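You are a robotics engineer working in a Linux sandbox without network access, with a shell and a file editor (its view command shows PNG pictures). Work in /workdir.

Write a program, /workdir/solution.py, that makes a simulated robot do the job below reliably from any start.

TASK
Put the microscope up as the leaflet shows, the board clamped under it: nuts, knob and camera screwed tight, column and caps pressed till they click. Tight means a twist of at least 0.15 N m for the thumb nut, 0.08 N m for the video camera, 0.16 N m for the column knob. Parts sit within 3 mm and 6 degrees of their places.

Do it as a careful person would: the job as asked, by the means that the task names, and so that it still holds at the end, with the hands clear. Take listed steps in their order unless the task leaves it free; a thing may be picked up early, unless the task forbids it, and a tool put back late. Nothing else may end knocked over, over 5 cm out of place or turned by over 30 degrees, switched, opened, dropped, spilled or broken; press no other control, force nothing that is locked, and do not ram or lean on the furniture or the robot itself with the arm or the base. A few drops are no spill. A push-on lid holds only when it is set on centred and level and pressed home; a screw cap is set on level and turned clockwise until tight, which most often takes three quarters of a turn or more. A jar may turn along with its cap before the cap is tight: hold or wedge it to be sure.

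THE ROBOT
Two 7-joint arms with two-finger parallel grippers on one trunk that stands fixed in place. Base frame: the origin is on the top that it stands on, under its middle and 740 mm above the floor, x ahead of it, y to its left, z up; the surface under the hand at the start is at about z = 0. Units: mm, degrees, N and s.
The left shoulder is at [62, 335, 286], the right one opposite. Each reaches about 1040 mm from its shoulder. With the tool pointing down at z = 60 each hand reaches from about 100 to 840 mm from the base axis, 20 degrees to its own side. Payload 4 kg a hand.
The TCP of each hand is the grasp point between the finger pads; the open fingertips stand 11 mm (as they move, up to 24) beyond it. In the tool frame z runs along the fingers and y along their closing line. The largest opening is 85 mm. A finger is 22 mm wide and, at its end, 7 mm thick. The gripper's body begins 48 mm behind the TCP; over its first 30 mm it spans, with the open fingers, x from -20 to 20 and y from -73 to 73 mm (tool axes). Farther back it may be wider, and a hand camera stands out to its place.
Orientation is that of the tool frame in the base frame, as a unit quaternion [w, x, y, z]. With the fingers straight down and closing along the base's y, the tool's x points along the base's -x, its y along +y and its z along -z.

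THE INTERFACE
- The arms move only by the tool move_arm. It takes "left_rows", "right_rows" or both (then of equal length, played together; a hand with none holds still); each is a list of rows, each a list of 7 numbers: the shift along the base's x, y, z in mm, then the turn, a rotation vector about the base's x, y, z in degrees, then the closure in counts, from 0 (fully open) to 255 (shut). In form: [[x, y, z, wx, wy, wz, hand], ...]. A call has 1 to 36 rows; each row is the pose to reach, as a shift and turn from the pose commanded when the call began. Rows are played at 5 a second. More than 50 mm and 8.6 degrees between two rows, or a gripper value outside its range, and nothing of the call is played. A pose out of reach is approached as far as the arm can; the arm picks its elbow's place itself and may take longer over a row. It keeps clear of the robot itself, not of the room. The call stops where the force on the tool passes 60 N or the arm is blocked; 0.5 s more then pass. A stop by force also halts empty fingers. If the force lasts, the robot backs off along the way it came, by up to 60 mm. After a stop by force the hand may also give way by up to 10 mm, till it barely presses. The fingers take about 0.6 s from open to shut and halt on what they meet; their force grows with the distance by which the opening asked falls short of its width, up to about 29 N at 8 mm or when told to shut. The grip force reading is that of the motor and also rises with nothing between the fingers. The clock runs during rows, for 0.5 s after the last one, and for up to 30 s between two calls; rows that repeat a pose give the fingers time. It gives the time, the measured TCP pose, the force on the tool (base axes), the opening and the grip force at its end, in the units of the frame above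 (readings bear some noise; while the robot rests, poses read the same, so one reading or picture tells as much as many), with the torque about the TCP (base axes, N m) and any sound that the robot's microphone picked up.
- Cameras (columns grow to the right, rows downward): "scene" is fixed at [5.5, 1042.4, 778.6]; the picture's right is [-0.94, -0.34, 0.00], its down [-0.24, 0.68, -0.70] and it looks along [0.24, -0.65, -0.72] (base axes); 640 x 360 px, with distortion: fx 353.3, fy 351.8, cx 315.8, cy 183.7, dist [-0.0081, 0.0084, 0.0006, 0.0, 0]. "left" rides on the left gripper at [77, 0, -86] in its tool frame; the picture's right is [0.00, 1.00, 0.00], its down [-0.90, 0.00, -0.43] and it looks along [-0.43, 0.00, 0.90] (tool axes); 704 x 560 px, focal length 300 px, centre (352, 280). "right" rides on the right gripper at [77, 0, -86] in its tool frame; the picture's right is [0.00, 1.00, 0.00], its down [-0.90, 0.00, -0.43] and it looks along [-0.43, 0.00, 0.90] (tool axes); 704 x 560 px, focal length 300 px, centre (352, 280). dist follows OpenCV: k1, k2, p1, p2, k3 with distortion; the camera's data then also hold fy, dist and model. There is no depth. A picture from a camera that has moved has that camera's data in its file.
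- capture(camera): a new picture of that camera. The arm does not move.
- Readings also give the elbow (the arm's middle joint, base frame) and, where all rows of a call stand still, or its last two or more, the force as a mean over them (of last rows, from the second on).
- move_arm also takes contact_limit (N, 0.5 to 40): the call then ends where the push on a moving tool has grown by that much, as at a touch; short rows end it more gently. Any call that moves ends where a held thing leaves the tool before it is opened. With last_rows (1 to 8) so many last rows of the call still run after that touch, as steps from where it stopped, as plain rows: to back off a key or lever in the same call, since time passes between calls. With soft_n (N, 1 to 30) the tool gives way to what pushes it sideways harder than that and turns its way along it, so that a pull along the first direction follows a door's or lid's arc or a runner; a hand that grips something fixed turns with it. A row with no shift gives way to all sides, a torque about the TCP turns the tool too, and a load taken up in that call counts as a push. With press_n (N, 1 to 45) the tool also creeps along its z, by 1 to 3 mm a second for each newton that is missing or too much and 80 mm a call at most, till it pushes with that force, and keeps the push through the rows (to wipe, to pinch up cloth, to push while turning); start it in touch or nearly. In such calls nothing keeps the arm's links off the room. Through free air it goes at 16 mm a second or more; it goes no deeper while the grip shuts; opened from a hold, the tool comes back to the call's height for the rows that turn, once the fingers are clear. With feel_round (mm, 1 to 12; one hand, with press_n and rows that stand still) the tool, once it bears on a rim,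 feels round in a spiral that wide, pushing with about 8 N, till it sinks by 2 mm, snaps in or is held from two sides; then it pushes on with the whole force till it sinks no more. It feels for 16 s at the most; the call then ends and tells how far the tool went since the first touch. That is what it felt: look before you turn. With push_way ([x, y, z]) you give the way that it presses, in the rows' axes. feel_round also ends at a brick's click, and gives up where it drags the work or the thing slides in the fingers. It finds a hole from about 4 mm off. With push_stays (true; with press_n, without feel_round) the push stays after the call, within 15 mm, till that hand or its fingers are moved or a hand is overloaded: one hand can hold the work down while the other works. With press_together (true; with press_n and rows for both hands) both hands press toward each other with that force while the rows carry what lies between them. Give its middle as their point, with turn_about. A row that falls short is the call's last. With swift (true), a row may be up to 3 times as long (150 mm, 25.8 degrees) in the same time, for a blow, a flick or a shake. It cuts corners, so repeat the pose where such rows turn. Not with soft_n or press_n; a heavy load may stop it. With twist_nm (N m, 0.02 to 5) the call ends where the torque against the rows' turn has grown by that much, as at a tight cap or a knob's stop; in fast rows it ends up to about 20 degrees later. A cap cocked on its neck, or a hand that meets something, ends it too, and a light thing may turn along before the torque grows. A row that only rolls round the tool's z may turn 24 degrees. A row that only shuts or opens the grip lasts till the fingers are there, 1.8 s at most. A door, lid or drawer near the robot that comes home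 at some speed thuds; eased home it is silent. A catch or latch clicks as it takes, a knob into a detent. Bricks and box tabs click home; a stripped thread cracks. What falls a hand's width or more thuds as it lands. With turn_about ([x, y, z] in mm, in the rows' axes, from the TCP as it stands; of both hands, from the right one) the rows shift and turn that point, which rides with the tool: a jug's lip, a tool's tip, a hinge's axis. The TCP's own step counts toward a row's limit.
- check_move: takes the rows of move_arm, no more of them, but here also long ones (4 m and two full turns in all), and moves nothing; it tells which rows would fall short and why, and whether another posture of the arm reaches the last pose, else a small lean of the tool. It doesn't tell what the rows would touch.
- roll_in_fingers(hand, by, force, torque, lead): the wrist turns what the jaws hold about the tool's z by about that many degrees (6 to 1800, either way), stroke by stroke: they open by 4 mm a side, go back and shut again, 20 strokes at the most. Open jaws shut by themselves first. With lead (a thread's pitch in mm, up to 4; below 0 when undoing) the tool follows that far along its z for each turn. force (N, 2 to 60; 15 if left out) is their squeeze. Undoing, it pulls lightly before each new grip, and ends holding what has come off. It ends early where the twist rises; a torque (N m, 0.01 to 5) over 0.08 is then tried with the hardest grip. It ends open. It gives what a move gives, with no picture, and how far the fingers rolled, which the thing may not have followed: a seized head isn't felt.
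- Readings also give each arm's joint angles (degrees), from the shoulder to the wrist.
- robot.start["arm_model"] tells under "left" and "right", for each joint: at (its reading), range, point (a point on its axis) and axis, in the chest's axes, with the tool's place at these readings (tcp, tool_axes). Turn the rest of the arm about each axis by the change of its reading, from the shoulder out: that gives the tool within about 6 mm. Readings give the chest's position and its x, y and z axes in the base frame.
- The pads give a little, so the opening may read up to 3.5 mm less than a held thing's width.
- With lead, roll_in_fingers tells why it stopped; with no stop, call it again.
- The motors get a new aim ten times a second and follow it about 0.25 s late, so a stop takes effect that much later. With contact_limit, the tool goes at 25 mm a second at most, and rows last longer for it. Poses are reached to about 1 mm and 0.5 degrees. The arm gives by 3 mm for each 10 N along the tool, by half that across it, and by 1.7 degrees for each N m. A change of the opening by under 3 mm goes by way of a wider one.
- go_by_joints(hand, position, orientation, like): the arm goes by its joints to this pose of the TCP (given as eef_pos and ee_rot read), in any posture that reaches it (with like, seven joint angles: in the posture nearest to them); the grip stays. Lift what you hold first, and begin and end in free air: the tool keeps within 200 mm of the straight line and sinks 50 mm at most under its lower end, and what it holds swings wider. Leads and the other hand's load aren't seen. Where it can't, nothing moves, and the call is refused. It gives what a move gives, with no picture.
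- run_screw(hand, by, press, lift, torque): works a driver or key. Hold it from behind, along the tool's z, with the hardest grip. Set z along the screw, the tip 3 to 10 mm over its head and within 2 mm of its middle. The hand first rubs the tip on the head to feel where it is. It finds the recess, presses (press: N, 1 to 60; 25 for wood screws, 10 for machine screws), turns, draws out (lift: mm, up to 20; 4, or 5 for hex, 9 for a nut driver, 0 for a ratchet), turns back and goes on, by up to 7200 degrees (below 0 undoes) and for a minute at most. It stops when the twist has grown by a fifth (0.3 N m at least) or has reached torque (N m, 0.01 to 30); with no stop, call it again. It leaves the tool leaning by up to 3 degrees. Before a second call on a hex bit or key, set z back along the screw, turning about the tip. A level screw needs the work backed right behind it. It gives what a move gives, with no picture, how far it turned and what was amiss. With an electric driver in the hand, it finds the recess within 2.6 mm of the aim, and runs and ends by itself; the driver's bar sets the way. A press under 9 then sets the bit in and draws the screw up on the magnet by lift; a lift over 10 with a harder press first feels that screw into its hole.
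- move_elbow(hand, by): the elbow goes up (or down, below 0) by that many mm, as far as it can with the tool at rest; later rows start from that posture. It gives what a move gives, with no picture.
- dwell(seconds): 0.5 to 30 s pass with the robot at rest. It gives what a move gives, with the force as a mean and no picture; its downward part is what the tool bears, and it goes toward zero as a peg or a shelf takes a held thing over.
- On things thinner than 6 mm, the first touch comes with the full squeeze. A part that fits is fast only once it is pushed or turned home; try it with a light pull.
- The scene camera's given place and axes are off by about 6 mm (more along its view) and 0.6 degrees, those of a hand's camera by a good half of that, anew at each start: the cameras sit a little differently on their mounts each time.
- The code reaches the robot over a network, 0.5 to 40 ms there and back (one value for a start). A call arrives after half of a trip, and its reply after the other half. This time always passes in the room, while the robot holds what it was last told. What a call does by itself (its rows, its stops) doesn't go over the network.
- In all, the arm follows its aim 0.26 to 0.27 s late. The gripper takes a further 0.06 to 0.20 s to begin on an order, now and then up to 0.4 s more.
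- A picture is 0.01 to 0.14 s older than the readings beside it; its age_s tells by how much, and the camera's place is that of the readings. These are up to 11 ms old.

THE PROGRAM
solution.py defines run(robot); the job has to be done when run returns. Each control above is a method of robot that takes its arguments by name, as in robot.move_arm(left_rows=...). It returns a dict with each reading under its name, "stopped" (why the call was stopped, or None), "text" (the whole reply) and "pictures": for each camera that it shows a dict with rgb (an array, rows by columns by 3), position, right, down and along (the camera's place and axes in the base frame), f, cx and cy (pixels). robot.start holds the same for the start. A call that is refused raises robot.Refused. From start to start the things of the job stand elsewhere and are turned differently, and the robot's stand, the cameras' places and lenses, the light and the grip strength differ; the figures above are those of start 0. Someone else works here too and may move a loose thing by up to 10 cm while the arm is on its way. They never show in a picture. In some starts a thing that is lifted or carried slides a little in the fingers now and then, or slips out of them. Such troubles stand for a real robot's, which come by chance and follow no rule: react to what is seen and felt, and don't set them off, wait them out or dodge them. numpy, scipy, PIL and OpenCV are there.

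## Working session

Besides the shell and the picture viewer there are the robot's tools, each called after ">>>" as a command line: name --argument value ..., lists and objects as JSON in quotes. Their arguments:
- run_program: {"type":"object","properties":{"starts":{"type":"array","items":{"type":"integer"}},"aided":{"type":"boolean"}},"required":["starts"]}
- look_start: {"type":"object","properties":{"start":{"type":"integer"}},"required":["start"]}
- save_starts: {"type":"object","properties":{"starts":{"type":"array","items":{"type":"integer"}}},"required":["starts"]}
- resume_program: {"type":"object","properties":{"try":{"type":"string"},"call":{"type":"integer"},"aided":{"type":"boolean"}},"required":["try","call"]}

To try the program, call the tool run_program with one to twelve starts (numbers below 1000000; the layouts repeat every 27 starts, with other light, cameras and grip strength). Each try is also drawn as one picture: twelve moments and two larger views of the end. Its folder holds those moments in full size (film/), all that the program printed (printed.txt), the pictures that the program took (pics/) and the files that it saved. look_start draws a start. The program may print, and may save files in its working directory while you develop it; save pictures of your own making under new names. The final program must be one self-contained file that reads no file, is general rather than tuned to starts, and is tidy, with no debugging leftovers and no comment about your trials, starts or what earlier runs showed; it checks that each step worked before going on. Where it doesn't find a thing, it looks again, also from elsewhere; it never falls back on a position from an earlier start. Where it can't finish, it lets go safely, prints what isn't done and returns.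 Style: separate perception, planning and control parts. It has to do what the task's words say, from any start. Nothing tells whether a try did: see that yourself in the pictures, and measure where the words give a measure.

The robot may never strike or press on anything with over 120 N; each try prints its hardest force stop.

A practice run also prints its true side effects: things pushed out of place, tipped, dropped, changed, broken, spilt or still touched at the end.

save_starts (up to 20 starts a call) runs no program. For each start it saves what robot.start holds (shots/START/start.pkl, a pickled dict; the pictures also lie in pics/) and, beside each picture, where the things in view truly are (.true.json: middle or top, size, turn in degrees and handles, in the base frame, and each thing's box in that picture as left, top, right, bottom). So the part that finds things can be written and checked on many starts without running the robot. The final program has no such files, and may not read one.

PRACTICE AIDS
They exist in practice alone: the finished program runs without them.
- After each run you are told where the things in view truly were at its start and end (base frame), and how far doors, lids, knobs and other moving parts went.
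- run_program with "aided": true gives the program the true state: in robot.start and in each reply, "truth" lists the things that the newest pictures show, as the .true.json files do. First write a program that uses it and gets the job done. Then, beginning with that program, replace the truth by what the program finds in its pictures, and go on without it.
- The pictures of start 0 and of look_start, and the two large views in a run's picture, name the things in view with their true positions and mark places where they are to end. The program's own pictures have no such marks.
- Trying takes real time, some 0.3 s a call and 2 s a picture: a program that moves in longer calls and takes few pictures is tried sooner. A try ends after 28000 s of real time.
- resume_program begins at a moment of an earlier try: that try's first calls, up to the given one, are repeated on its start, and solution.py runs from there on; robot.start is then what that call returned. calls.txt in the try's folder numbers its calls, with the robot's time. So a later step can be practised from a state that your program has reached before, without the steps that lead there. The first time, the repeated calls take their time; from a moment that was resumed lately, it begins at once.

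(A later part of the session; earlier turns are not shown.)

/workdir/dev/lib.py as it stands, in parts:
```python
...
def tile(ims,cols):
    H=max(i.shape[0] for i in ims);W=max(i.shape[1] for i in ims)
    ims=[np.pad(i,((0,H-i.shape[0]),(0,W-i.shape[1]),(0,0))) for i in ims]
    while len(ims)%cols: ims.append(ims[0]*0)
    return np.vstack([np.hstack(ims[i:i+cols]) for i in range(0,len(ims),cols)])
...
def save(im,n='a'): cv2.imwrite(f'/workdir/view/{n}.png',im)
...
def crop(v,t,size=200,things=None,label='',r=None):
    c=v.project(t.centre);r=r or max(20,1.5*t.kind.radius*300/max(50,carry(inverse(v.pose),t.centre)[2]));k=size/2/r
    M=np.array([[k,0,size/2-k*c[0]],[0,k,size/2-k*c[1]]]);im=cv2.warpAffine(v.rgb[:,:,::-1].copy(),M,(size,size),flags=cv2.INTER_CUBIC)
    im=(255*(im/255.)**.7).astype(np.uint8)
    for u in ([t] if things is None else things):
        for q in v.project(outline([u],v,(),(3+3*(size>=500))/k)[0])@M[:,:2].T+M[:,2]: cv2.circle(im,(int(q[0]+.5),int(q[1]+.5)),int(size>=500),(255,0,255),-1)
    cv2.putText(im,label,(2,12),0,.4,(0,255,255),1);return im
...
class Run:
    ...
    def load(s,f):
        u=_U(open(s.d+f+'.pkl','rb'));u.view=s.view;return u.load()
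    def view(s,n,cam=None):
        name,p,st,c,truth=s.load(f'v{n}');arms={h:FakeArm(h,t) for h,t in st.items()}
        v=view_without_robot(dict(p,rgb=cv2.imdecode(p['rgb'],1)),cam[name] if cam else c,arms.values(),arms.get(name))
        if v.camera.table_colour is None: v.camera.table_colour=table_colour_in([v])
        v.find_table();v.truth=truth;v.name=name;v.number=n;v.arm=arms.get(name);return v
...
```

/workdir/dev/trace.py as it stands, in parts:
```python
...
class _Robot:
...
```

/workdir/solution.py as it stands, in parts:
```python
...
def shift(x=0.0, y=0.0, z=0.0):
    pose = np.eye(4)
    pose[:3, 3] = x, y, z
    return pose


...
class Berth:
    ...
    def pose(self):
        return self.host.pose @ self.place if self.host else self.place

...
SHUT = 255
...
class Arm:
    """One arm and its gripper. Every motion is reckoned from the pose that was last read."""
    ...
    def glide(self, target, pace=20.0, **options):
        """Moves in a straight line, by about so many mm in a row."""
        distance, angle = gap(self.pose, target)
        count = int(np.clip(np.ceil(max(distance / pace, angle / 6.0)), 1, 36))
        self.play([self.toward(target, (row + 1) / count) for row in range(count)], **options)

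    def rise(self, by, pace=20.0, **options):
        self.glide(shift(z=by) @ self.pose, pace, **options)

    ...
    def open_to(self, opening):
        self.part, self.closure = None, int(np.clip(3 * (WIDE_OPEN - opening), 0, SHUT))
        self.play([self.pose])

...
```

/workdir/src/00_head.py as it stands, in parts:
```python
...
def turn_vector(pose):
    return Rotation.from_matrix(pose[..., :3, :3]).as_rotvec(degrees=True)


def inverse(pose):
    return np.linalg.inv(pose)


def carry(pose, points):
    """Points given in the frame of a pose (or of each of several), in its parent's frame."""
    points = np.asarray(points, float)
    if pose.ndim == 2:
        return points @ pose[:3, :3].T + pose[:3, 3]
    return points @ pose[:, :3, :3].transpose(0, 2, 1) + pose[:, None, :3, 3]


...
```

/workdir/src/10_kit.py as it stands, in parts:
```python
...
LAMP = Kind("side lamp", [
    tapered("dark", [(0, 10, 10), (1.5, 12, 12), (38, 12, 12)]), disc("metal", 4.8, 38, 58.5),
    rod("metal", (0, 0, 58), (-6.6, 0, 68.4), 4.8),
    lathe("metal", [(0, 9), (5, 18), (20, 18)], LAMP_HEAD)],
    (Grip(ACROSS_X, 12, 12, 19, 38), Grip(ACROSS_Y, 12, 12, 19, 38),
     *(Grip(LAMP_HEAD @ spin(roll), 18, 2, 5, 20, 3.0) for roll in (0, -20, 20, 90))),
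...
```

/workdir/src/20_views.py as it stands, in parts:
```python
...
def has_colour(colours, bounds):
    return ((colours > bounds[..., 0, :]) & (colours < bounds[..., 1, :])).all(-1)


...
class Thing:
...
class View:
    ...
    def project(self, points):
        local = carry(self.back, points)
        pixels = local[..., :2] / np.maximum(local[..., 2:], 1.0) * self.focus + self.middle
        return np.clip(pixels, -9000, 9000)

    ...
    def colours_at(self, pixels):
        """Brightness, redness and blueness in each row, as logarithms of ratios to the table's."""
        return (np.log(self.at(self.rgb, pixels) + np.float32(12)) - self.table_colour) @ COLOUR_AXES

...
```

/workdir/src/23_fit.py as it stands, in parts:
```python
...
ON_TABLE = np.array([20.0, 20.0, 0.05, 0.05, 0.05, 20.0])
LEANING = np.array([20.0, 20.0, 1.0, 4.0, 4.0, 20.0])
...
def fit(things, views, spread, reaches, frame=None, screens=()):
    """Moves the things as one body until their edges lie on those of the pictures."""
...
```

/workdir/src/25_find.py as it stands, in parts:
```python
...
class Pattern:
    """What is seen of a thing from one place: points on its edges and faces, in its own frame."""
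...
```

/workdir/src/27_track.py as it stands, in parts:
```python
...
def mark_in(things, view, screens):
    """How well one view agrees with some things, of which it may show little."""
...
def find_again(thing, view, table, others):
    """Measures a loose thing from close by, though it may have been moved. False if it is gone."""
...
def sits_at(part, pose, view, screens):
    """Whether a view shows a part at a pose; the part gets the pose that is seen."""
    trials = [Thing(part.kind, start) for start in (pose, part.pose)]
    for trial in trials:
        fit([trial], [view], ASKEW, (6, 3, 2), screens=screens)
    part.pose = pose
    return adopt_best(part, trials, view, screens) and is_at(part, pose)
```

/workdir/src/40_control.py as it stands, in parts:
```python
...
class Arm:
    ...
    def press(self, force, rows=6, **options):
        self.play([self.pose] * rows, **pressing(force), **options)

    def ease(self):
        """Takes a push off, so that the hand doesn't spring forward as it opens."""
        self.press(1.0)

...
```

```bash
cd /workdir && cat > /tmp/a.py <<'E'
exec(open('dev/lib.py').read())
R=Run('030_start109')
ims=[]
for n in (77,78,79,80):
    v=R.view(n);ims.append(cv2.resize(v.rgb[:,:,::-1],None,fx=.7,fy=.7))
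save(tile(ims,2))
E
python /tmp/a.py; for s in 108 110 112 114 118; do echo == $s; ./ctx 030_start$s "PLAN video" 0 0 150;  ./ctx 030_start$s "lowered video" 1 8 150; done
```

```text
== 108
 PLAN video camera right cost 1.3 w 41 z [12 0 -99] tip [1.2 0 11.3] from [183.1 114.5 20.4] 0s
 #923 1683 r 10x[0 0 -11.5 0 0 0 255] conta=3.5 -> [291.9 323.6 180.7] F [-0.8 -0.2 0.6] Tz 0.01 op 41.7 g44 q3 -1 TOUCH 
 lowered video camera to -1.4 side [-0.7 -0.7]
 #924 1687 r 17x[0.2 4.6 0 0.1 0.3 -140 255] twist=0.14400000000000002 press=4.0 -> [292.8 327.6 181.2] F [-1.1 -2.5 2.5] Tz 0.00 op 41.7 g44 q3 23 
 #925 1689 r 6x[0 0 0 0 0 0 255] press=1.0 -> [293 327.5 181.4] F [0.7 -1.7 -1.6] Tz -0.01 op 41.7 g44 q3 23 
 #926 1690 r 1x[0 0 0 0 0 0 83] -> [292.6 328.5 181.9] F [-0.1 -0.3 0] Tz 0.03 op 57.6 g0 q3 22 
 #927 1691 r 9x[-6.8 4.2 69.5 0 0 0 83] -> [291.2 327.9 190] F [-0.1 0.5 0.4] Tz -0.01 op 57.6 g0 q3 23 
 measure v83 foot True marks 0.59 delta [1.6 -0.3 0 0 0 0.1]
 exact zoom lens [0.4 0.1 0 -0.1 0 0]
 sits v83 video camera True marks 0.69 0.23 delta [0.3 1 -1 0.2 1.7 0]
 #929 1693 r 1x[0 0 0 0 0 0 0] -> [291.7 327.5 190.2] F [-0.1 0 -0.5] Tz 0.00 op 85.3 g0 q3 23 
== 110
 PLAN video camera right cost 1.0 w 41 z [0 0 -100] tip [0 0 10] from [307.9 -609.7 20.4] 0s
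 #839 1575 r 10x[0 0 -11.7 0 0 0 255] conta=3.5 -> [250.8 -185.7 180.8] F [0.9 -0.6 0.5] Tz 0.06 op 41.8 g30 q3 -2 TOUCH 
 lowered video camera to -1.0 side [0.6 0.1]
 #840 1579 r 17x[-1.1 0.2 0 0 0.1 -140 255] twist=0.14400000000000002 press=4.0 -> [250 -185.3 179.6] F [-0.3 -1.2 3.7] Tz 0.00 op 41.8 g30 q3 -1 
 #841 1581 r 6x[0 0 0 0 0 0 255] press=1.0 -> [249.6 -185 179.8] F [1.5 0.2 1] Tz 0.01 op 41.8 g30 q3 -1 
 #842 1582 r 1x[0 0 0 0 0 0 83] -> [249.8 -185.1 179.8] F [0 -1.2 -1.2] Tz 0.00 op 57.7 g0 q3 -1 
 #843 1584 r 9x[-1.1 -1.7 70 0 0 0 83] -> [248 -186.9 249.8] F [-0.6 0.8 0.5] Tz -0.01 op 57.7 g0 q3 -1 
 measure v80 foot True marks 0.64 0.21 0.11 delta [-0.8 0.7 0 0 0 -0.3]
 exact zoom lens [0.7 -0.4 0 0 0 -0]
 sits v80 video camera True marks 0.66 0.70 delta [0.5 -0.7 -0.8 0.9 0 -0]
 #845 1589 r J -> [293.2 -501.3 349.1] F [-0.4 -0.2 -0.4] Tz 0.01 op 57.7 g0 q3 5 
== 112
 PLAN video camera left cost 1.0 w 41 z [-12 0 -99] tip [-1.2 0 11.3] from [617.4 -32.7 20.4] 0s
 #981 1900 l 10x[0 0 -11.1 0 0 0 255] conta=3.5 -> [407 356.9 182] F [0 0.6 0.3] Tz 0.01 op 41.4 g33 q3 3 TOUCH 
 lowered video camera to -0.4 side [0.5 0.5]
 #982 1904 l 17x[1.8 0 0 -0.3 0.1 -140 255] twist=0.14400000000000002 press=4.0 -> [407 356.6 181.9] F [-0.3 -0.5 3.1] Tz 0.03 op 41.4 g32 q3 -24 
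 #983 1906 l 6x[0 0 0 0 0 0 255] press=1.0 -> [407.5 356.6 181.9] F [-2.4 -0.1 -0.3] Tz -0.03 op 41.4 g32 q3 -24 
 #984 1907 l 1x[0 0 0 0 0 0 83] -> [407.5 356.7 181.9] F [-1 0.4 -0.9] Tz 0.03 op 57.3 g0 q3 -24 
 #985 1909 l 9x[6.1 6 69.5 0 0 0 83] -> [413.2 362.8 250.4] F [0 -0.1 -0.2] Tz 0.00 op 57.3 g0 q3 -25 
 measure v113 foot True marks 0.57 0.29 delta [-0.3 0.8 0 0 0 -0.1]
 exact zoom lens [0 -0.1 0 0 0 -0]
 sits v113 video camera True marks 0.82 0.81 delta [1.4 0.1 -0.1 -1.3 -2.5 0]
 #987 1911 l 1x[0 0 0 0 0 0 0] -> [412.9 362.9 250.3] F [-0.5 0.1 -0.4] Tz 0.02 op 85.2 g0 q3 -25 
== 114
 PLAN video camera left cost 1.8 w 41 z [12 0 -99] tip [1.2 0 11.3] from [175.1 -402 20.4] 0s
 #861 1589 l 10x[0 0 -11.1 0 0 0 255] conta=3.5 -> [190.1 -67.2 181.9] F [0.8 -0.4 -0.2] Tz 0.01 op 41.4 g43 q3 -2 TOUCH 
 lowered video camera to -0.3 side [-0.4 0.2]
 #862 1593 l 17x[-1.7 1.9 0 0.3 0.2 -140 255] twist=0.14400000000000002 press=4.0 -> [188.4 -64.7 181.1] F [-0.6 2.2 3.2] Tz 0.01 op 41.4 g43 q3 -37 
 #863 1595 l 6x[0 0 0 0 0 0 255] press=1.0 -> [188.7 -64.6 181.3] F [-0.3 0.1 -0.6] Tz -0.02 op 41.4 g43 q3 -37 
 #864 1596 l 1x[0 0 0 0 0 0 83] -> [188.8 -64.8 180.8] F [-0.2 -0.2 -0.4] Tz 0.01 op 57.2 g0 q3 -37 
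 #865 1598 l 9x[-8.2 4.5 69.4 0 0 0 83] -> [180.7 -60.9 250.8] F [-0.3 0.5 0.6] Tz 0.00 op 57.2 g0 q3 -41 
 measure v78 foot True marks 0.63 0.00 delta [-0.4 -0.5 0 0 0 -0.1]
 exact zoom lens [0.6 0 0 0 0 0]
 sits v78 video camera True marks 0.33 0.37 delta [0 0.7 -0.6 0 0 0]
 #867 1600 l 1x[0 0 0 0 0 0 0] -> [180.8 -60.9 250.3] F [-0.3 -0.1 -1] Tz -0.01 op 84.9 g0 q3 -41 
== 118
 PLAN video camera right cost 1.3 w 41 z [0 0 -100] tip [0 0 10] from [608.1 -413.1 20.4] 0s
 #981 1831 r 9x[0 0 -10.8 0 0 0 255] conta=3.5 -> [271.3 -87 185.7] F [-1.3 -0.3 0] Tz 0.01 op 41.2 g34 q3 -2 TOUCH 
 lowered video camera to -0.4 side [0.1 0.2]
 #982 1835 r 17x[0.1 -1.2 0 0.4 0 -140 255] twist=0.14400000000000002 press=4.0 -> [271.3 -89.3 185.7] F [-1 0.1 4.2] Tz -0.02 op 41.2 g34 q3 18 
 #983 1837 r 6x[0 0 0 0 0 0 255] press=1.0 -> [271.2 -89.3 185.7] F [-0.5 -0.8 3] Tz 0.06 op 41.2 g34 q3 18 
 #984 1838 r 1x[0 0 0 0 0 0 83] -> [271.7 -88.8 184.6] F [0.7 -0.2 0.3] Tz -0.01 op 57.4 g0 q3 18 
 #985 1841 r 9x[0.3 -0.5 70 0 0 0 83] -> [272 -89.3 254.2] F [0.2 -0.5 -0.6] Tz 0.02 op 57.4 g0 q3 18 
 measure v99 foot True marks 0.63 0.39 delta [1.4 -0.3 0 0 0 -0.2]
 exact zoom lens [0.4 -0.1 0 0 0 -0]
 sits v99 video camera True marks 0.70 0.70 delta [0.4 0 -0.4 1.6 -0.7 -0]
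 #987 1842 r 1x[0 0 0 0 0 0 0] -> [272.4 -89.1 254.3] F [-0.1 -1.1 0.8] Tz -0.02 op 85.3 g0 q3 18 
```

View /workdir/view/a.png

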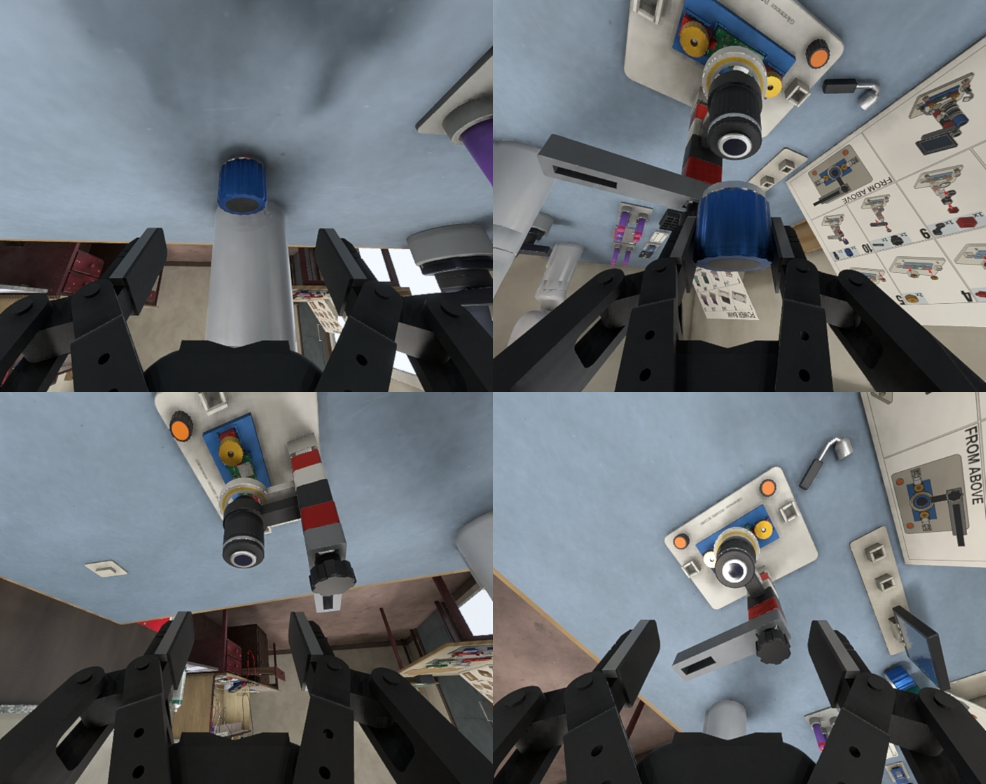

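```bash
cd /workdir && cat > dev/mkx <<'E'
#!/bin/bash
# mkx file : src + trace + experiment
cd /workdir; { cat src/[0-9]*.py; echo; echo "RESUME='';STOP_AT='';DROP=0;TMAX=9000"; cat dev/trace.py; cat $1; } > solution.py; python -c "import solution"
E
chmod +x dev/mkx; cat > dev/x1.py <<'E'

def run(robot):
    R=_Robot(robot);arm=Arm(R,'left');arm.closure=SHUT
    def tr(tag):
        o=robot.capture(camera='left');print(tag,[(t['name'],t['centre'],t.get('tilt')) for t in o['truth'] if t['name'] in('video camera','zoom lens')])
    def dw():
        print('dwell',robot.dwell(seconds=3)['left_force'])
    tr('a');dw();seat=arm.pose
    arm.rise(6,1.0);dw();dw();tr('up')
    arm.glide(seat,1.0);dw();tr('down')
    arm.open_to(57.5);tr('open');dw();tr('open2')
    for k in range(3):
        arm.glide(arm.pose@shift(z=-15),8.0);tr('w')
E
dev/mkx dev/x1.py; grep -n "^88[3-8]\b" runs/030_start109/calls.txt | cut -c1-150
```

```text
883:883 1604.2 s move_arm
884:884 1606.7 s move_arm
885:885 1610.8 s move_arm
886:886 1612.5 s move_arm
887:887 1613.4 s move_arm
888:888 1615.7 s move_arm
```

>>> resume_program --try "030_start109" --call 886 --aided true

```text
start 109: the program ran to its end; ended at 1616 s after 19 calls; force stops 0; side effects: scope camera on the floor; picture: runs/031_start109/film.png
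truly, at the start (base frame, mm): microscope foot middle [300.0, 671.0, 20.0], turned 180.0 degrees; stage plate middle [250.0, 920.0, 6.0], turned -90.0 degrees; logic board middle [194.0, 1051.0, 15.0], turned -98.0 degrees; board clamp middle [310.0, 1147.0, 5.0], turned 37.0 degrees; column spacer middle [142.0, 690.0, 12.0], turned 73.0 degrees; board clamp middle [87.0, 926.0, 5.0], turned -6.0 degrees; column spacer middle [324.0, 1019.0, 12.0], turned 168.0 degrees; ring light middle [65.0, 549.0, 12.0], turned -44.0 degrees; lens arm middle [612.0, 439.0, 15.0], turned 114.0 degrees; zoom lens middle [250.0, 398.0, 38.0], turned 156.0 degrees; screen bracket middle [371.0, 462.0, 10.0], turned -58.0 degrees; small screen middle [477.0, 390.0, 55.0], turned -90.0 degrees; side lamp middle [335.0, 320.0, 8.0], turned -169.0 degrees; side lamp middle [454.0, 709.0, 8.0], turned 123.0 degrees; thumb nut middle [358.0, 1154.0, 7.0], turned -167.0 degrees; dimmer cap middle [404.0, 778.0, 8.0], turned -46.0 degrees
truly, at the end (base frame, mm): microscope foot middle [300.0, 670.0, 20.0], turned 180.0 degrees; stage plate middle [300.0, 685.0, 20.0], turned 180.0 degrees; logic board middle [300.0, 685.0, 25.0], turned 179.0 degrees; board clamp middle [338.0, 685.0, 27.0], turned 0.0 degrees; column spacer middle [300.0, 615.0, 56.0], turned 0.0 degrees; board clamp middle [261.0, 686.0, 27.0], turned 180.0 degrees; column spacer middle [299.0, 615.0, 134.0], turned 179.0 degrees; ring light middle [300.0, 658.0, 80.0], turned 180.0 degrees; lens arm middle [300.0, 655.0, 107.0], turned 180.0 degrees; zoom lens middle [300.0, 686.0, 111.0], turned -79.0 degrees; screen bracket middle [251.0, 616.0, 156.0], turned 180.0 degrees; small screen middle [477.0, 390.0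, 55.0], turned -90.0 degrees; side lamp middle [335.0, 320.0, 8.0], turned -169.0 degrees; side lamp middle [454.0, 709.0, 8.0], turned 123.0 degrees; thumb nut middle [342.0, 685.0, 38.0], turned -121.0 degrees; dimmer cap middle [229.0, 728.0, 22.0], turned 1.0 degrees
a [('zoom lens', [302.0, 685.0, 113.0], 1)]
dwell [0.4, 0.2, -0.3]
   #1 1597 l 6x[ 0. 0. 6. 0. 0. -0. 255.]  -> [307.1 683.8 189.9] F [ 0.  -0.7 -0.9] Tz -0.01 op 41.1 g31 q3 -16  
dwell [-0.6, 0.0, 0.1]
dwell [0.3, 0.0, -0.4]
up [('zoom lens', [301.0, 685.0, 111.0], 1)]
   #2 1606 l 7x[ -0.4 -0.2 -6.2 0.1 0.3 0.1 255. ]  -> [306.7 683.8 184.2] F [-0.4  0.3 -0.6] Tz 0.01 op 41.1 g31 q3 -16  
dwell [-0.8, -0.7, 0.0]
down [('zoom lens', [301.0, 685.0, 111.0], 1)]
   #3 1610 l 1x[ 0. 0. 0. -0. -0. 0. 83.]  -> [306.8 683.8 184.1] F [ 0.1  0.1 -0.6] Tz 0.02 op 57.2 g0 q3 -16  'thud'
open [('zoom lens', [300.0, 686.0, 111.0], 1)]
dwell [-0.2, 0.1, 0.4]
open2 [('zoom lens', [300.0, 686.0, 111.0], 1)]
   #4 1614 l 2x[ 8.2 -3. 12.2 -0. -0. -0. 83. ]  -> [315.6 680.7 195.5] F [-0.6 -0.3  0. ] Tz 0.02 op 57.5 g0 q3 -16  
w [('zoom lens', [300.0, 686.0, 111.0], 1)]
   #5 1615 l 2x[ 8.2 -3. 12.2 -0. -0. -0. 83. ]  -> [323. 677. 208.] F [-0.2  0.   0.1] Tz 0.00 op 57.5 g0 q3 -16  
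w [('zoom lens', [300.0, 686.0, 111.0], 1)]
   #6 1616 l 2x[ 8.2 -3. 12.2 -0. -0. -0. 83. ]  -> [331.7 674.7 220.4] F [ 0.3 -0.5  0.3] Tz -0.01 op 57.5 g0 q3 -17  
w [('zoom lens', [300.0, 686.0, 111.0], 1)]
```

```bash
cd /workdir && ls runs/031_start109/pics | head -30; cat > /tmp/a.py <<'E'
exec(open('dev/lib.py').read())
fs=sorted(glob.glob('runs/031_start109/pics/*left.png'))
print(fs)
ims=[cv2.imread(f)[150:520,150:560] for f in fs[:6]]
save(tile(ims,3))
E
python /tmp/a.py; grep -v "^   #" runs/030_start109/log.txt | grep -A12 "== zoom lens" | cut -c1-150; ./ctx 030_start109 "lowered zoom" 6 4 150
```

```text
949_left.json
949_left.png
955_left.json
955_left.png
958_left.json
958_left.png
960_left.json
960_left.png
962_left.json
962_left.png
964_left.json
964_left.png
966_left.json
966_left.png
968_left.json
968_left.png
['runs/031_start109/pics/949_left.png', 'runs/031_start109/pics/955_left.png', 'runs/031_start109/pics/958_left.png', 'runs/031_start109/pics/960_left.png', 'runs/031_start109/pics/962_left.png', 'runs/031_start109/pics/964_left.png', 'runs/031_start109/pics/966_left.png', 'runs/031_start109/pics/968_left.png']
== zoom lens call 830 t 1528 cpu 54
  PLAN zoom lens  left cost 1.9 w 40 z [-26.   0. -97.] tip [-2.6  0.  38.8] from [248.3 400.7  41. ] 0s
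   again v74 zoom lens True marks 0.81 0.81 delta [-3.2  1.8 -0.   0.  -0.  -0. ]
   held v75 zoom lens True marks 0.65 0.65 0.66 0.55 delta [-0.5  0.3  0.6  0.3  0.5  0. ]
   measure v75 foot True marks 0.71 0.05 delta [ 0.3  0.  -0.  -0.   0.   0.2]
   exact lens arm [ 0.   0.3 -0.   0.  -0.1 -0.3]
   lowered zoom lens to 0.0 side [-0.3 -0.2]
   measure v76 foot True marks 0.70 0.07 delta [-0.   0.1 -0.  -0.   0.   0. ]
   exact lens arm [-0.   0.2  0.   0.  -0.  -0.2]
   sits v76 zoom lens True marks 0.78 0.78 delta [-0.7  0.1 -0.7  0.5  0.7  0. ]
zoom lens: done
== video camera call 857 t 1568 cpu 56
  PLAN video camera  left cost 3.9 w 41 z [-57.   0. -82.] tip [-5.7  0.  16.3] from [161.  346.1  20.4] 0s
 #848 1555 l 1x[-0.9 -0.2 0.6 0 -0.2 0 255] -> [302.4 688.2 171.1] F [0.8 0.3 -1.9] Tz 0.01 op 39.3 g31 q3 2 
 #849 1556 l 1x[-0.5 -0.2 -0.5 -0.2 -0.1 -0.3 255] -> [301.5 687.4 170.7] F [-0.4 -0.7 -1.5] Tz -0.01 op 39.3 g30 q3 2 
 #850 1556 l 1x[0.1 0.3 -0.2 0 0.2 0 255] -> [301.5 687.5 170.4] F [-0.2 1 -1.2] Tz 0.01 op 39.3 g30 q3 2 
 #851 1559 l 10x[0 0 -11 0 0 0 255] conta=3.5 -> [301.2 687.6 159.8] F [-0.1 0.3 -1.9] Tz 0.01 op 39.3 g30 q3 2 
 #852 1561 l 6x[0 0 -20.4 0 0 0 255] conta=3.5 -> [301.7 687.5 138.4] F [-0.9 0.2 -0.8] Tz 0.00 op 39.3 g31 q3 2 
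 #853 1563 l 10x[0 0 -11 0 0 0 255] conta=3.5 -> [301.4 687.7 133.4] F [0.1 -0.6 1.6] Tz 0.02 op 39.3 g31 q3 2 TOUCH 
 lowered zoom lens to 0.0 side [-0.3 -0.2]
 #854 1565 l 6x[0 0 0 0 0 0 255] press=1.0 -> [301.5 687.8 133.4] F [-0.3 -1.7 -0.1] Tz -0.05 op 39.3 g31 q3 2 
 #855 1566 l 1x[0 0 0 0 0 0 87] -> [301.4 688.1 133.4] F [0 0.5 0.7] Tz -0.01 op 56.0 g0 q3 2 
 #856 1568 l 9x[9.9 15.2 67.6 0 0 0 87] -> [311.8 703.9 201.6] F [0.1 0.2 0.4] Tz -0.01 op 56.0 g0 q3 3 
 measure v76 foot True marks 0.70 0.07 delta [0 0.1 0 0 0 0]
```

View /workdir/view/a.png

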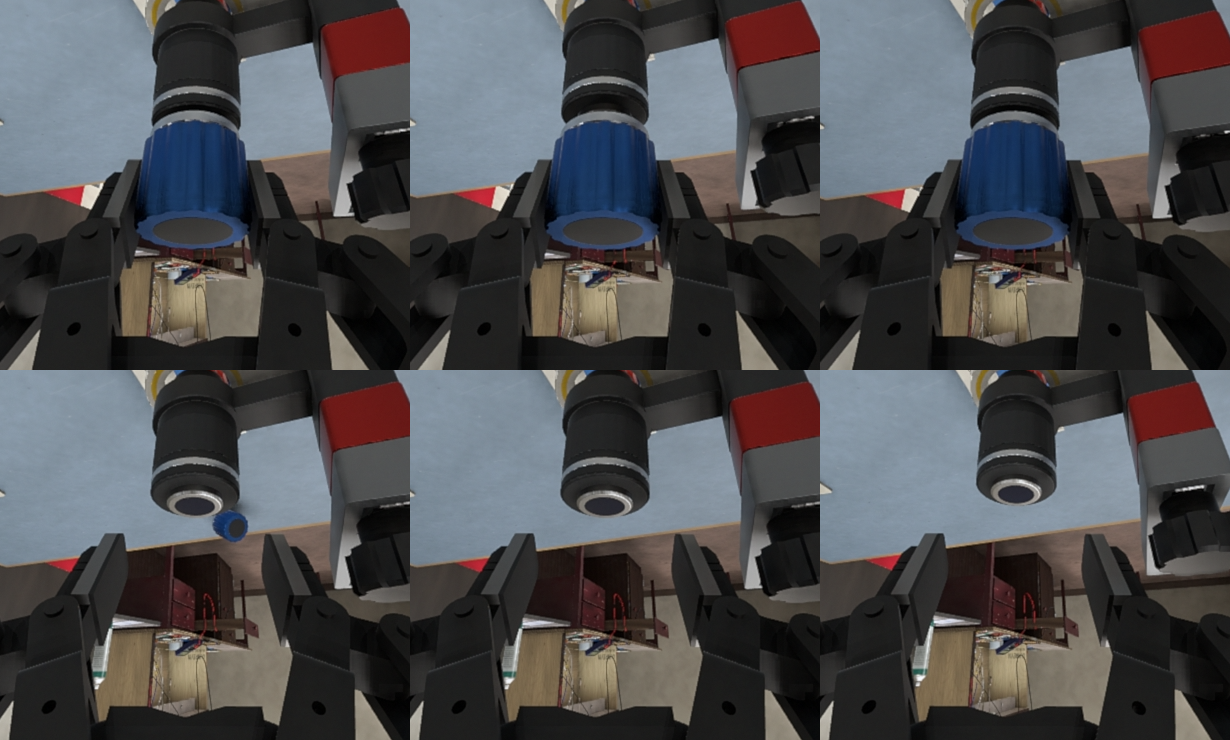

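```bash
cd /workdir && cat > dev/x1.py <<'E'

def run(robot):
    R=_Robot(robot);arm=Arm(R,'left');arm.closure=SHUT
    def tr(tag):
        o=robot.capture(camera='left');print(tag,[(t['name'],t['centre'],t.get('tilt'),t.get('yaw')) for t in o['truth'] if t['name'] in('scope camera','zoom lens','lens arm')],len(o['truth']))
    tr('a')
    arm.press(4.0);tr('p4')
    arm.press(8.0);tr('p8')
    arm.press(16.0);tr('p16')
    arm.ease();tr('eased')
    arm.open_to(57.5);tr('open')
E
dev/mkx dev/x1.py
```

```text
(no output)
```

>>> resume_program --try "030_start109" --call 886 --aided true

```text
start 109: the program ran to its end; ended at 1599 s after 11 calls; force stops 0; side effects: none; picture: runs/032_start109/film.png
truly, at the start (base frame, mm): microscope foot middle [300.0, 671.0, 20.0], turned 180.0 degrees; stage plate middle [250.0, 920.0, 6.0], turned -90.0 degrees; logic board middle [194.0, 1051.0, 15.0], turned -98.0 degrees; board clamp middle [310.0, 1147.0, 5.0], turned 37.0 degrees; column spacer middle [142.0, 690.0, 12.0], turned 73.0 degrees; board clamp middle [87.0, 926.0, 5.0], turned -6.0 degrees; column spacer middle [324.0, 1019.0, 12.0], turned 168.0 degrees; ring light middle [65.0, 549.0, 12.0], turned -44.0 degrees; lens arm middle [612.0, 439.0, 15.0], turned 114.0 degrees; zoom lens middle [250.0, 398.0, 38.0], turned 156.0 degrees; screen bracket middle [371.0, 462.0, 10.0], turned -58.0 degrees; small screen middle [477.0, 390.0, 55.0], turned -90.0 degrees; side lamp middle [335.0, 320.0, 8.0], turned -169.0 degrees; side lamp middle [454.0, 709.0, 8.0], turned 123.0 degrees; thumb nut middle [358.0, 1154.0, 7.0], turned -167.0 degrees; dimmer cap middle [404.0, 778.0, 8.0], turned -46.0 degrees
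truly, at the end (base frame, mm): microscope foot middle [300.0, 671.0, 20.0], turned 180.0 degrees; stage plate middle [300.0, 686.0, 20.0], turned 179.0 degrees; logic board middle [300.0, 685.0, 25.0], turned 180.0 degrees; board clamp middle [338.0, 685.0, 27.0], turned 0.0 degrees; column spacer middle [300.0, 616.0, 56.0], turned 0.0 degrees; board clamp middle [261.0, 686.0, 27.0], turned 180.0 degrees; column spacer middle [300.0, 616.0, 134.0], turned 180.0 degrees; ring light middle [300.0, 658.0, 79.0], turned 180.0 degrees; lens arm middle [300.0, 655.0, 106.0], turned 179.0 degrees; zoom lens middle [301.0, 686.0, 111.0], turned -98.0 degrees; screen bracket middle [251.0, 616.0, 155.0], turned 180.0 degrees; small screen middle [477.0, 390.0, 55.0], turned -90.0 degrees; side lamp middle [335.0, 320.0, 8.0], turned -169.0 degrees; side lamp middle [454.0, 709.0, 8.0], turned 123.0 degrees; thumb nut middle [342.0, 685.0, 38.0], turned -121.0 degrees; dimmer cap middle [229.0, 728.0, 22.0], turned 1.0 degrees
a [('lens arm', [301.0, 655.0, 108.0], 1, 178.0), ('zoom lens', [302.0, 685.0, 113.0], 1, -143.0)] 16
   #1 1593 l 6x[ 0. 0. 0. 0. 0. -0. 255.] press=4.0 -> [306.6 684.4 178.7] F [-2.2  0.6  3.3] Tz 0.06 op 41.1 g31 q3 -16  
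p4 [('lens arm', [301.0, 655.0, 107.0], 1, 179.0), ('zoom lens', [302.0, 685.0, 111.0], 1, -98.0)] 16
   #2 1595 l 6x[ 0. 0. 0. 0. 0. -0. 255.] press=8.0 -> [305.9 684.7 178.4] F [-3.2  1.4  6.9] Tz -0.02 op 41.1 g31 q3 -16  
p8 [('lens arm', [300.0, 655.0, 106.0], 1, 179.0), ('zoom lens', [301.0, 685.0, 111.0], 1, -98.0)] 16
   #3 1596 l 6x[ 0. 0. 0. 0. 0. -0. 255.] press=16.0 -> [305.9 684.9 178.2] F [-3.3  0.7 14.2] Tz 0.03 op 41.1 g31 q3 -16  
p16 [('lens arm', [300.0, 655.0, 106.0], 1, 179.0), ('zoom lens', [301.0, 685.0, 111.0], 1, -98.0)] 16
   #4 1598 l 6x[ 0. 0. 0. 0. 0. -0. 255.] press=1.0 -> [306.  684.3 178.8] F [-2.4  2.6  0.4] Tz 0.00 op 41.1 g31 q3 -16  
eased [('lens arm', [300.0, 655.0, 107.0], 1, 179.0), ('zoom lens', [301.0, 685.0, 111.0], 1, -98.0)] 16
   #5 1599 l 1x[ 0. 0. 0. 0. 0. -0. 83.]  -> [306.9 683.6 178.4] F [-0.7  0.8 -0.4] Tz -0.04 op 56.9 g0 q3 -16  
open [('lens arm', [300.0, 655.0, 106.0], 1, 179.0), ('zoom lens', [301.0, 686.0, 111.0], 1, -98.0)] 16
```

```bash
cd /workdir && cat > /tmp/a.py <<'E'
exec(open('dev/lib.py').read())
fs=sorted(glob.glob('runs/%s/pics/*left.png'%sys.argv[1]))
ims=[cv2.resize(cv2.imread(f)[130:430,250:450],None,fx=1.2,fy=1.2,interpolation=cv2.INTER_CUBIC) for f in fs[:6]]
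save((255*(tile(ims,6)/255)**.65).astype(np.uint8))
E
python /tmp/a.py 032_start109
```

```text
(no output)
```

View /workdir/view/a.png

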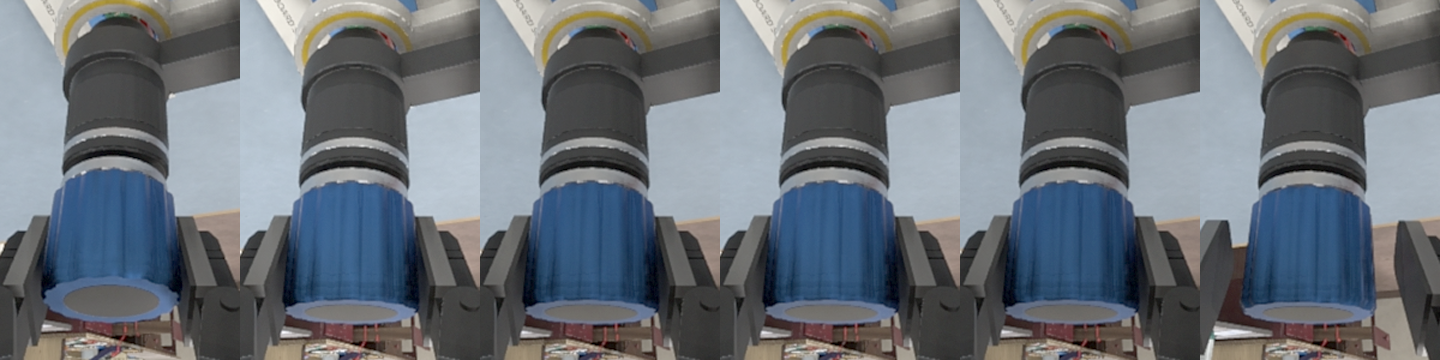

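```bash
cd /workdir && ls runs | tr '\n' ' '; grep -H -E "(sits|again) v[0-9]+ side lamp" runs/0{29,30}_*/log.txt | sed 's/runs.//; s/.log.txt//; s/side lamp//; s/  */ /g' | cut -c1-120
```

```text
002_start1 004_start0 005_start10 005_start2 005_start6 005_start8 006_start2 007_start115 007_start142 007_start169 007_start196 007_start34 007_start61 007_start7 007_start88 008_start7 009_start7 010_start7 011_start7 012_start7 013_start7 014_start7 015_start1 015_start24 015_start3 015_start4 016_start0 016_start1 016_start10 016_start11 016_start12 016_start13 016_start2 016_start5 016_start6 016_start7 016_start8 016_start9 018_start7 019_start7 020_start7 021_start7 022_start1 022_start7 023_start1 023_start7 024_start7 025_start7 026_start7 027_start7 028_start7 029_start14 029_start15 029_start16 029_start17 029_start18 029_start19 029_start20 029_start21 029_start22 029_start25 030_start108 030_start109 030_start110 030_start111 030_start112 030_start113 030_start114 030_start116 030_start117 030_start118 031_start109 032_start109 029_start16: again v78 True marks 0.58 0.07 0.60 delta [ 0.3 0.8 -0.1 1.1 -0.7 0.3]
029_start16: again v80 True marks 0.49 0.17 delta [-2. -1.1 -0. -0. 0. -1.5]
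029_start16: sits v82 True marks 0.59 0.59 delta [-0.3 0.5 0.9 0.1 -1.3 -0.3]
029_start16: again v83 True marks 0.60 0.03 0.57 delta [-0.8 -2. 0.6 -2.9 0.7 -1.4]
029_start16: again v85 True marks 0.62 0.05 0.61 delta [-0. 0.8 0. 1.4 -0.4 -1.2]
029_start16: sits v87 True marks 0.40 0.38 delta [-0.7 0.1 0.3 0. -0.6 0.8]
029_start17: again v85 True marks 0.56 0.07 0.56 delta [-0.2 -1. -1.2 -0.9 -0.1 -1.3]
029_start19: again v70 True marks 0.55 0.05 0.54 delta [-0.9 -0.5 -1.6 -0.5 1. 0.5]
029_start19: again v72 True marks 0.57 0.19 delta [-0.1 -0.2 -0. 0. -0. -0.3]
029_start19: sits v74 True marks 0.47 0.23 delta [-0.5 0.4 0.5 0.3 -0.6 0.5]
029_start19: again v75 True marks 0.65 0.03 0.65 delta [-0.3 0.3 1. 1.3 0.1 -2. ]
029_start19: again v77 True marks 0.61 0.05 0.62 delta [-0.1 0.6 -0.5 1.1 1.4 -0.2]
029_start19: again v79 True marks 0.49 0.14 delta [-1.6 1.2 0. 0. -0. 1.2]
029_start19: sits v81 True marks 0.56 0.58 delta [-0.5 0.1 1. 0.1 -1.1 0.1]
029_start22: again v81 True marks 0.61 0.06 0.62 delta [-0.8 -0.6 0.4 -0.8 1. 0.7]
030_start108: again v85 True marks 0.46 0.06 0.50 delta [-2.4 -0.3 1.4 0.2 0.8 -0.9]
030_start108: again v87 True marks 0.62 0.35 delta [-0.5 1. -0. 0. -0. 0.4]
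030_start108: sits v89 True marks 0.52 0.53 delta [ 0.2 -0.1 0.4 0. -0.5 -0.1]
030_start108: again v90 True marks 0.56 0.05 0.58 delta [-1.5 0.6 0.1 1.1 0.6 -0. ]
030_start108: again v94 True marks 0.28 0.02 0.59 delta [-4.5 1.1 0.7 1.5 14.3 -3.6]
030_start108: again v95 True marks 0.51 0.05 0.56 delta [-0.1 0.8 0.2 1.6 -0.3 -1.6]
030_start108: again v97 True marks 0.59 0.17 delta [-1. -0.8 0. 0. -0. 0. ]
030_start108: sits v99 True marks 0.62 0.63 delta [-0.2 -0.3 1.3 -0.2 -0.9 0.8]
030_start110: again v82 True marks 0.51 0.07 0.50 delta [ 0.1 -0.4 -0.8 -0.2 0.5 -1. ]
030_start110: again v84 True marks 0.47 0.13 delta [-2.6 -0.5 0. -0. -0. -0. ]
030_start110: again v86 True marks 0.53 0.25 delta [-1.4 0.1 0. -0. -0. -0.4]
030_start110: sits v88 True marks 0.49 0.51 delta [-0.1 -0.2 0.7 -0.4 -0.2 0.1]
030_start110: again v89 True marks 0.63 0.03 0.62 delta [0. 0.2 0. 0.3 0.3 0.5]
030_start110: again v91 True marks 0.58 0.08 0.59 delta [ 0.9 1.4 -0. 2.1 0. -1.3]
030_start110: sits v93 True marks 0.41 0.44 delta [-0.4 0.2 0.4 -0.1 -1.3 1.6]
030_start112: again v115 True marks 0.38 0.08 delta [-0.9 1.4 -1. 1.9 0.6 0. ]
030_start112: again v117 False marks 0.22 0.02 delta [-0. 0. 0. 0. -0. 0.]
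030_start112: again v126 True marks 0.49 0.06 delta [-0.6 -0.1 -0.4 0.3 -0.5 -0.7]
030_start112: again v128 True marks 0.47 0.17 delta [-4.7 0.4 0. 0. -0. 0.4]
030_start112: sits v130 False marks 0.51 0.63 delta [-4.7 0.4 -0.2 0.6 1.5 -0.3]
030_start112: again v131 True marks 0.59 0.10 delta [ 1.7 0.7 -0. 0.4 -0.5 0.3]
030_start112: sits v133 False marks 0.06 0.30 delta [-0. 0. 0. -0. -0. 0.]
030_start112: again v134 True marks 0.54 0.04 0.53 delta [ 0.3 -0.3 0. -0.5 0.1 0.2]
030_start112: again v136 True marks 0.58 0.18 delta [-0.4 -0.3 0. 0. -0. 0.3]
030_start112: sits v138 True marks 0.59 0.58 delta [-0.5 -0.5 1.1 -1.4 -1.1 1.7]
030_start113: again v87 True marks 0.48 0.04 0.48 delta [-1.5 0. 1.6 0.2 2.3 -0. ]
030_start113: again v89 True marks 0.59 0.33 0.57 delta [-5.7 1.3 -0. 0. -0. 1.5]
030_start113: again v91 True marks 0.59 0.15 delta [-1.1 -0.1 0. -0. -0. -0. ]
030_start113: again v93 True marks 0.55 0.21 delta [-0.5 -0.3 0. 0. -0. -0.4]
030_start113: again v95 True marks 0.56 0.19 delta [-2.5 0.1 0. 0. 0. -0.3]
030_start113: again v97 True marks 0.57 0.16 delta [-0.8 -0.1 0. 0. 0. 0.1]
030_start113: again v99 True marks 0.57 0.17 delta [-1.1 0.2 0. 0. -0. 0. ]
030_start114: again v80 True marks 0.56 0.02 0.55 delta [-0.5 0.5 -2. 1. 0.6 -0.6]
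030_start114: again v82 True marks 0.55 0.13 delta [-2.8 -1.3 0. 0. -0. 1. ]
030_start114: sits v84 True marks 0.45 0.50 delta [-0.9 1.1 0.7 1.8 -0.5 -1.4]
030_start114: again v85 True marks 0.53 0.14 0.53 delta [-0.2 -0.5 1.6 -0.5 -0.9 0.2]
030_start114: sits v87 True marks 0.61 0.60 delta [-0.4 0.6 0.2 0.4 -0.5 1.5]
030_start117: again v108 True marks 0.47 0.06 0.47 delta [-0.3 -0.7 0.4 -0.5 0.5 -0.4]
030_start117: again v110 True marks 0.58 0.10 delta [-1.1 0.2 0. 0. -0. 0. ]
030_start117: sits v112 False marks 0.26 0.16 delta [ 0. -0. 0. 0. 0. 0.]
030_start117: again v113 True marks 0.66 0.02 0.66 delta [ 0.7 0.2 -0. 0.3 -0.2 -0.5]
030_start118: again v101 True marks 0.57 0.00 0.55 delta [ 0.2 -0.1 2.1 -0.2 0.1 0.6]
030_start118: again v103 True marks 0.56 0.03 0.57 delta [ 0.4 0.6 -1.6 0.5 0.2 1.2]
030_start118: again v105 True marks 0.56 0.11 delta [-3.1 -0.3 0. 0. -0. 0.9]
030_start118: sits v107 True marks 0.55 0.52 delta [-0. 0.6 1.3 -0. -1.9 0.2]
030_start118: again v108 True marks 0.57 0.04 0.58 delta [ 0.1 -0.9 0.1 -1.3 0.2 0.6]
030_start118: again v110 True marks 0.52 0.04 delta [-1. -0.2 1.6 0.4 -0.3 -0.5]
030_start118: sits v112 True marks 0.55 0.59 delta [-0.3 0.3 0.6 0.5 -1.9 -0.3]
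```

```bash
cd /workdir && cat > /tmp/a.py <<'E'
exec(open('dev/lib.py').read())
ims=[]
for r,f in (('030_start112','again128'),('030_start112','sits130'),('030_start118','again105'),('030_start117','sits112')):
    R=Run(r);a=R.load(f)
    if f[0]=='a':
        t,v=a[0],a[1];p0=t.pose;find_again(*a)
    else:
        t,v=a[0],a[2];p0=a[1];sits_at(*a)
    t0=Thing(LAMP,p0)
    ims+=[crop(v,t0,300,label=f+' model',r=90),crop(v,t0,300,things=[t],label='fit',r=90)]
save(tile(ims,4))
E
python /tmp/a.py
```

```text
(no output)
```

View /workdir/view/a.png

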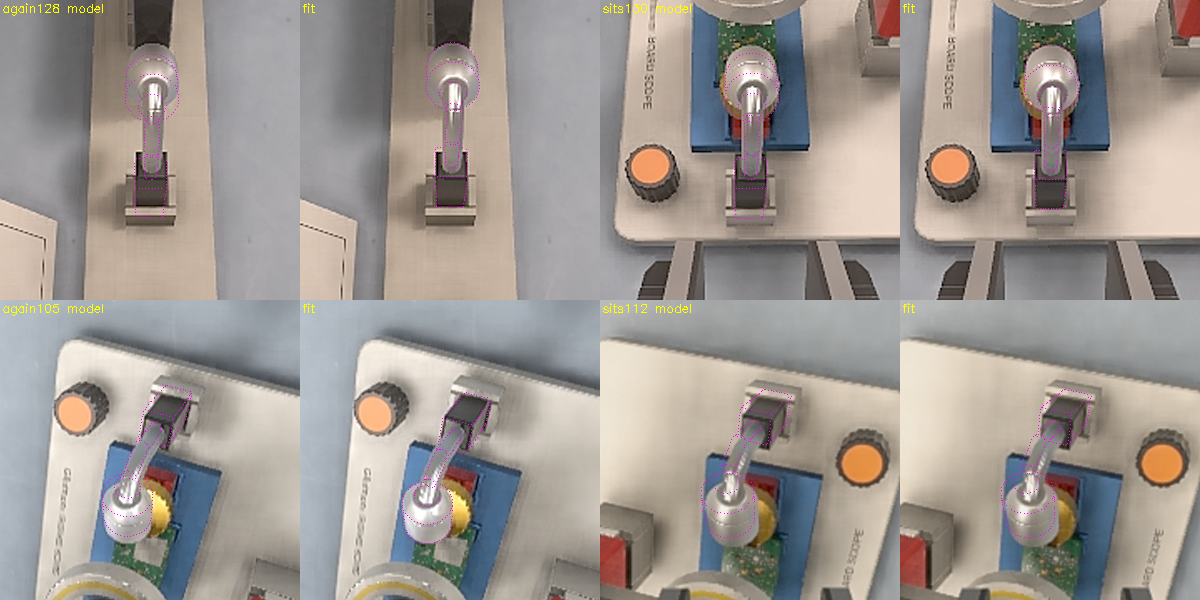

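```bash
cd /workdir && cat > /tmp/a.py <<'E'
exec(open('dev/lib.py').read())
for r,f in (('030_start112','again128'),('030_start112','again136'),('030_start118','again105'),('030_start113','again89'),('030_start113','again95'),('030_start114','again82'),('030_start110','again84'),('029_start16','again80')):
    R=Run(r);t,v,tb,others=R.load(f);p0=t.pose;out=[]
    for sp,fr in ((ON_TABLE,None),(LEANING,None),(np.array([3,3,.5,2,2,3.]),p0@shift(z=8))):
        u=Thing(LAMP,p0)
        if fr is None: fit([u],[v],ON_TABLE,(10,5),screens=others);fit([u],[v],sp,(3,2),screens=others)
        else: fit([u],[v],sp,(10,5,3,2),fr,screens=others)
        d=inverse(p0)@u.pose;out.append('%s %s %.2f'%((carry(d,(0,0,28))-(0,0,28)).round(1),turn_vector(d).round(1),mark_in([u],v,others)))
    print(r,f,' | '.join(out))
R=Run('030_start117');t,p,v,sc=R.load('sits112');t.pose=p
P=Pattern(t,v.eye,150,sc);c=v.colours_at(v.project(carry(p,P.spots)));ok=has_colour(c,P.bounds);print(ok.mean());print(np.c_[c,P.bounds[:,0,0]][~ok][::4])
E
python /tmp/a.py
```

```text
030_start112 again128 [-4.7  0.4  0. ] [ 0.  -0.   0.4] 0.47 | [-4.4  0.4 -0. ] [-0.1 -0.8  0.4] 0.46 | [-4.3  0.4  0. ] [ 0.  -1.2  0.2] 0.51
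030_start112 again136 [-0.4 -0.3  0. ] [ 0.  -0.   0.3] 0.58 | [ 0.4 -0.1  0.4] [ 0.7 -1.3 -0.2] 0.57 | [ 0.1 -0.1  0. ] [-0.4 -0.2  1.2] 0.59
030_start118 again105 [-3.1 -0.3  0. ] [ 0.  -0.   0.9] 0.56 | [-2.9 -0.3  0.1] [-0.  -0.3  0.8] 0.57 | [-2.7 -0.4  0.1] [ 0.  -0.7  0.5] 0.58
030_start113 again89 [-5.7  1.3 -0. ] [ 0.  -0.   1.5] 0.59 | [-6.3  1.4 -0.3] [0.2 0.8 1.3] 0.56 | [-2.1  1.2  0.1] [-0.  -0.6  0.5] 0.57
030_start113 again95 [-2.5  0.1  0. ] [ 0.   0.  -0.3] 0.56 | [-3.3  0.2 -0.1] [ 1.2  2.  -2.8] 0.52 | [-1.7  0.3  0.1] [-0.6 -0.2  1. ] 0.53
030_start114 again82 [-2.8 -1.3  0. ] [ 0. -0.  1.] 0.55 | [-1.3 -1.7  0.7] [-0.7 -2.7  0.8] 0.56 | [-2.5 -1.2  0.1] [ 0.9 -1.4 -0.2] 0.57
030_start110 again84 [-2.6 -0.5  0. ] [-0. -0. -0.] 0.47 | [-2.  -0.8  0.2] [-2.1 -1.1  2.5] 0.41 | [-2.3 -0.6  0. ] [-1.2 -0.9  0.8] 0.40
029_start16 again80 [-2.  -1.1 -0. ] [-0.   0.  -1.5] 0.49 | [-2.4 -1.1 -0.1] [-0.8  0.8 -0.2] 0.46 | [-2.  -1.1  0. ] [-0.4  0.2 -0.7] 0.49
0.8333333333333334
[[-0.31  0.02 -0.04 -2.5 ]
 [-0.01  0.08 -0.09 -2.5 ]
 [-0.49  0.01 -0.01 -1.  ]
 [-0.52  0.42 -0.1  -1.  ]
 [-0.65 -0.18  0.19 -1.  ]
 [-0.67 -0.35  0.28 -1.  ]
 [-0.41 -0.02  0.08 -1.  ]]
```

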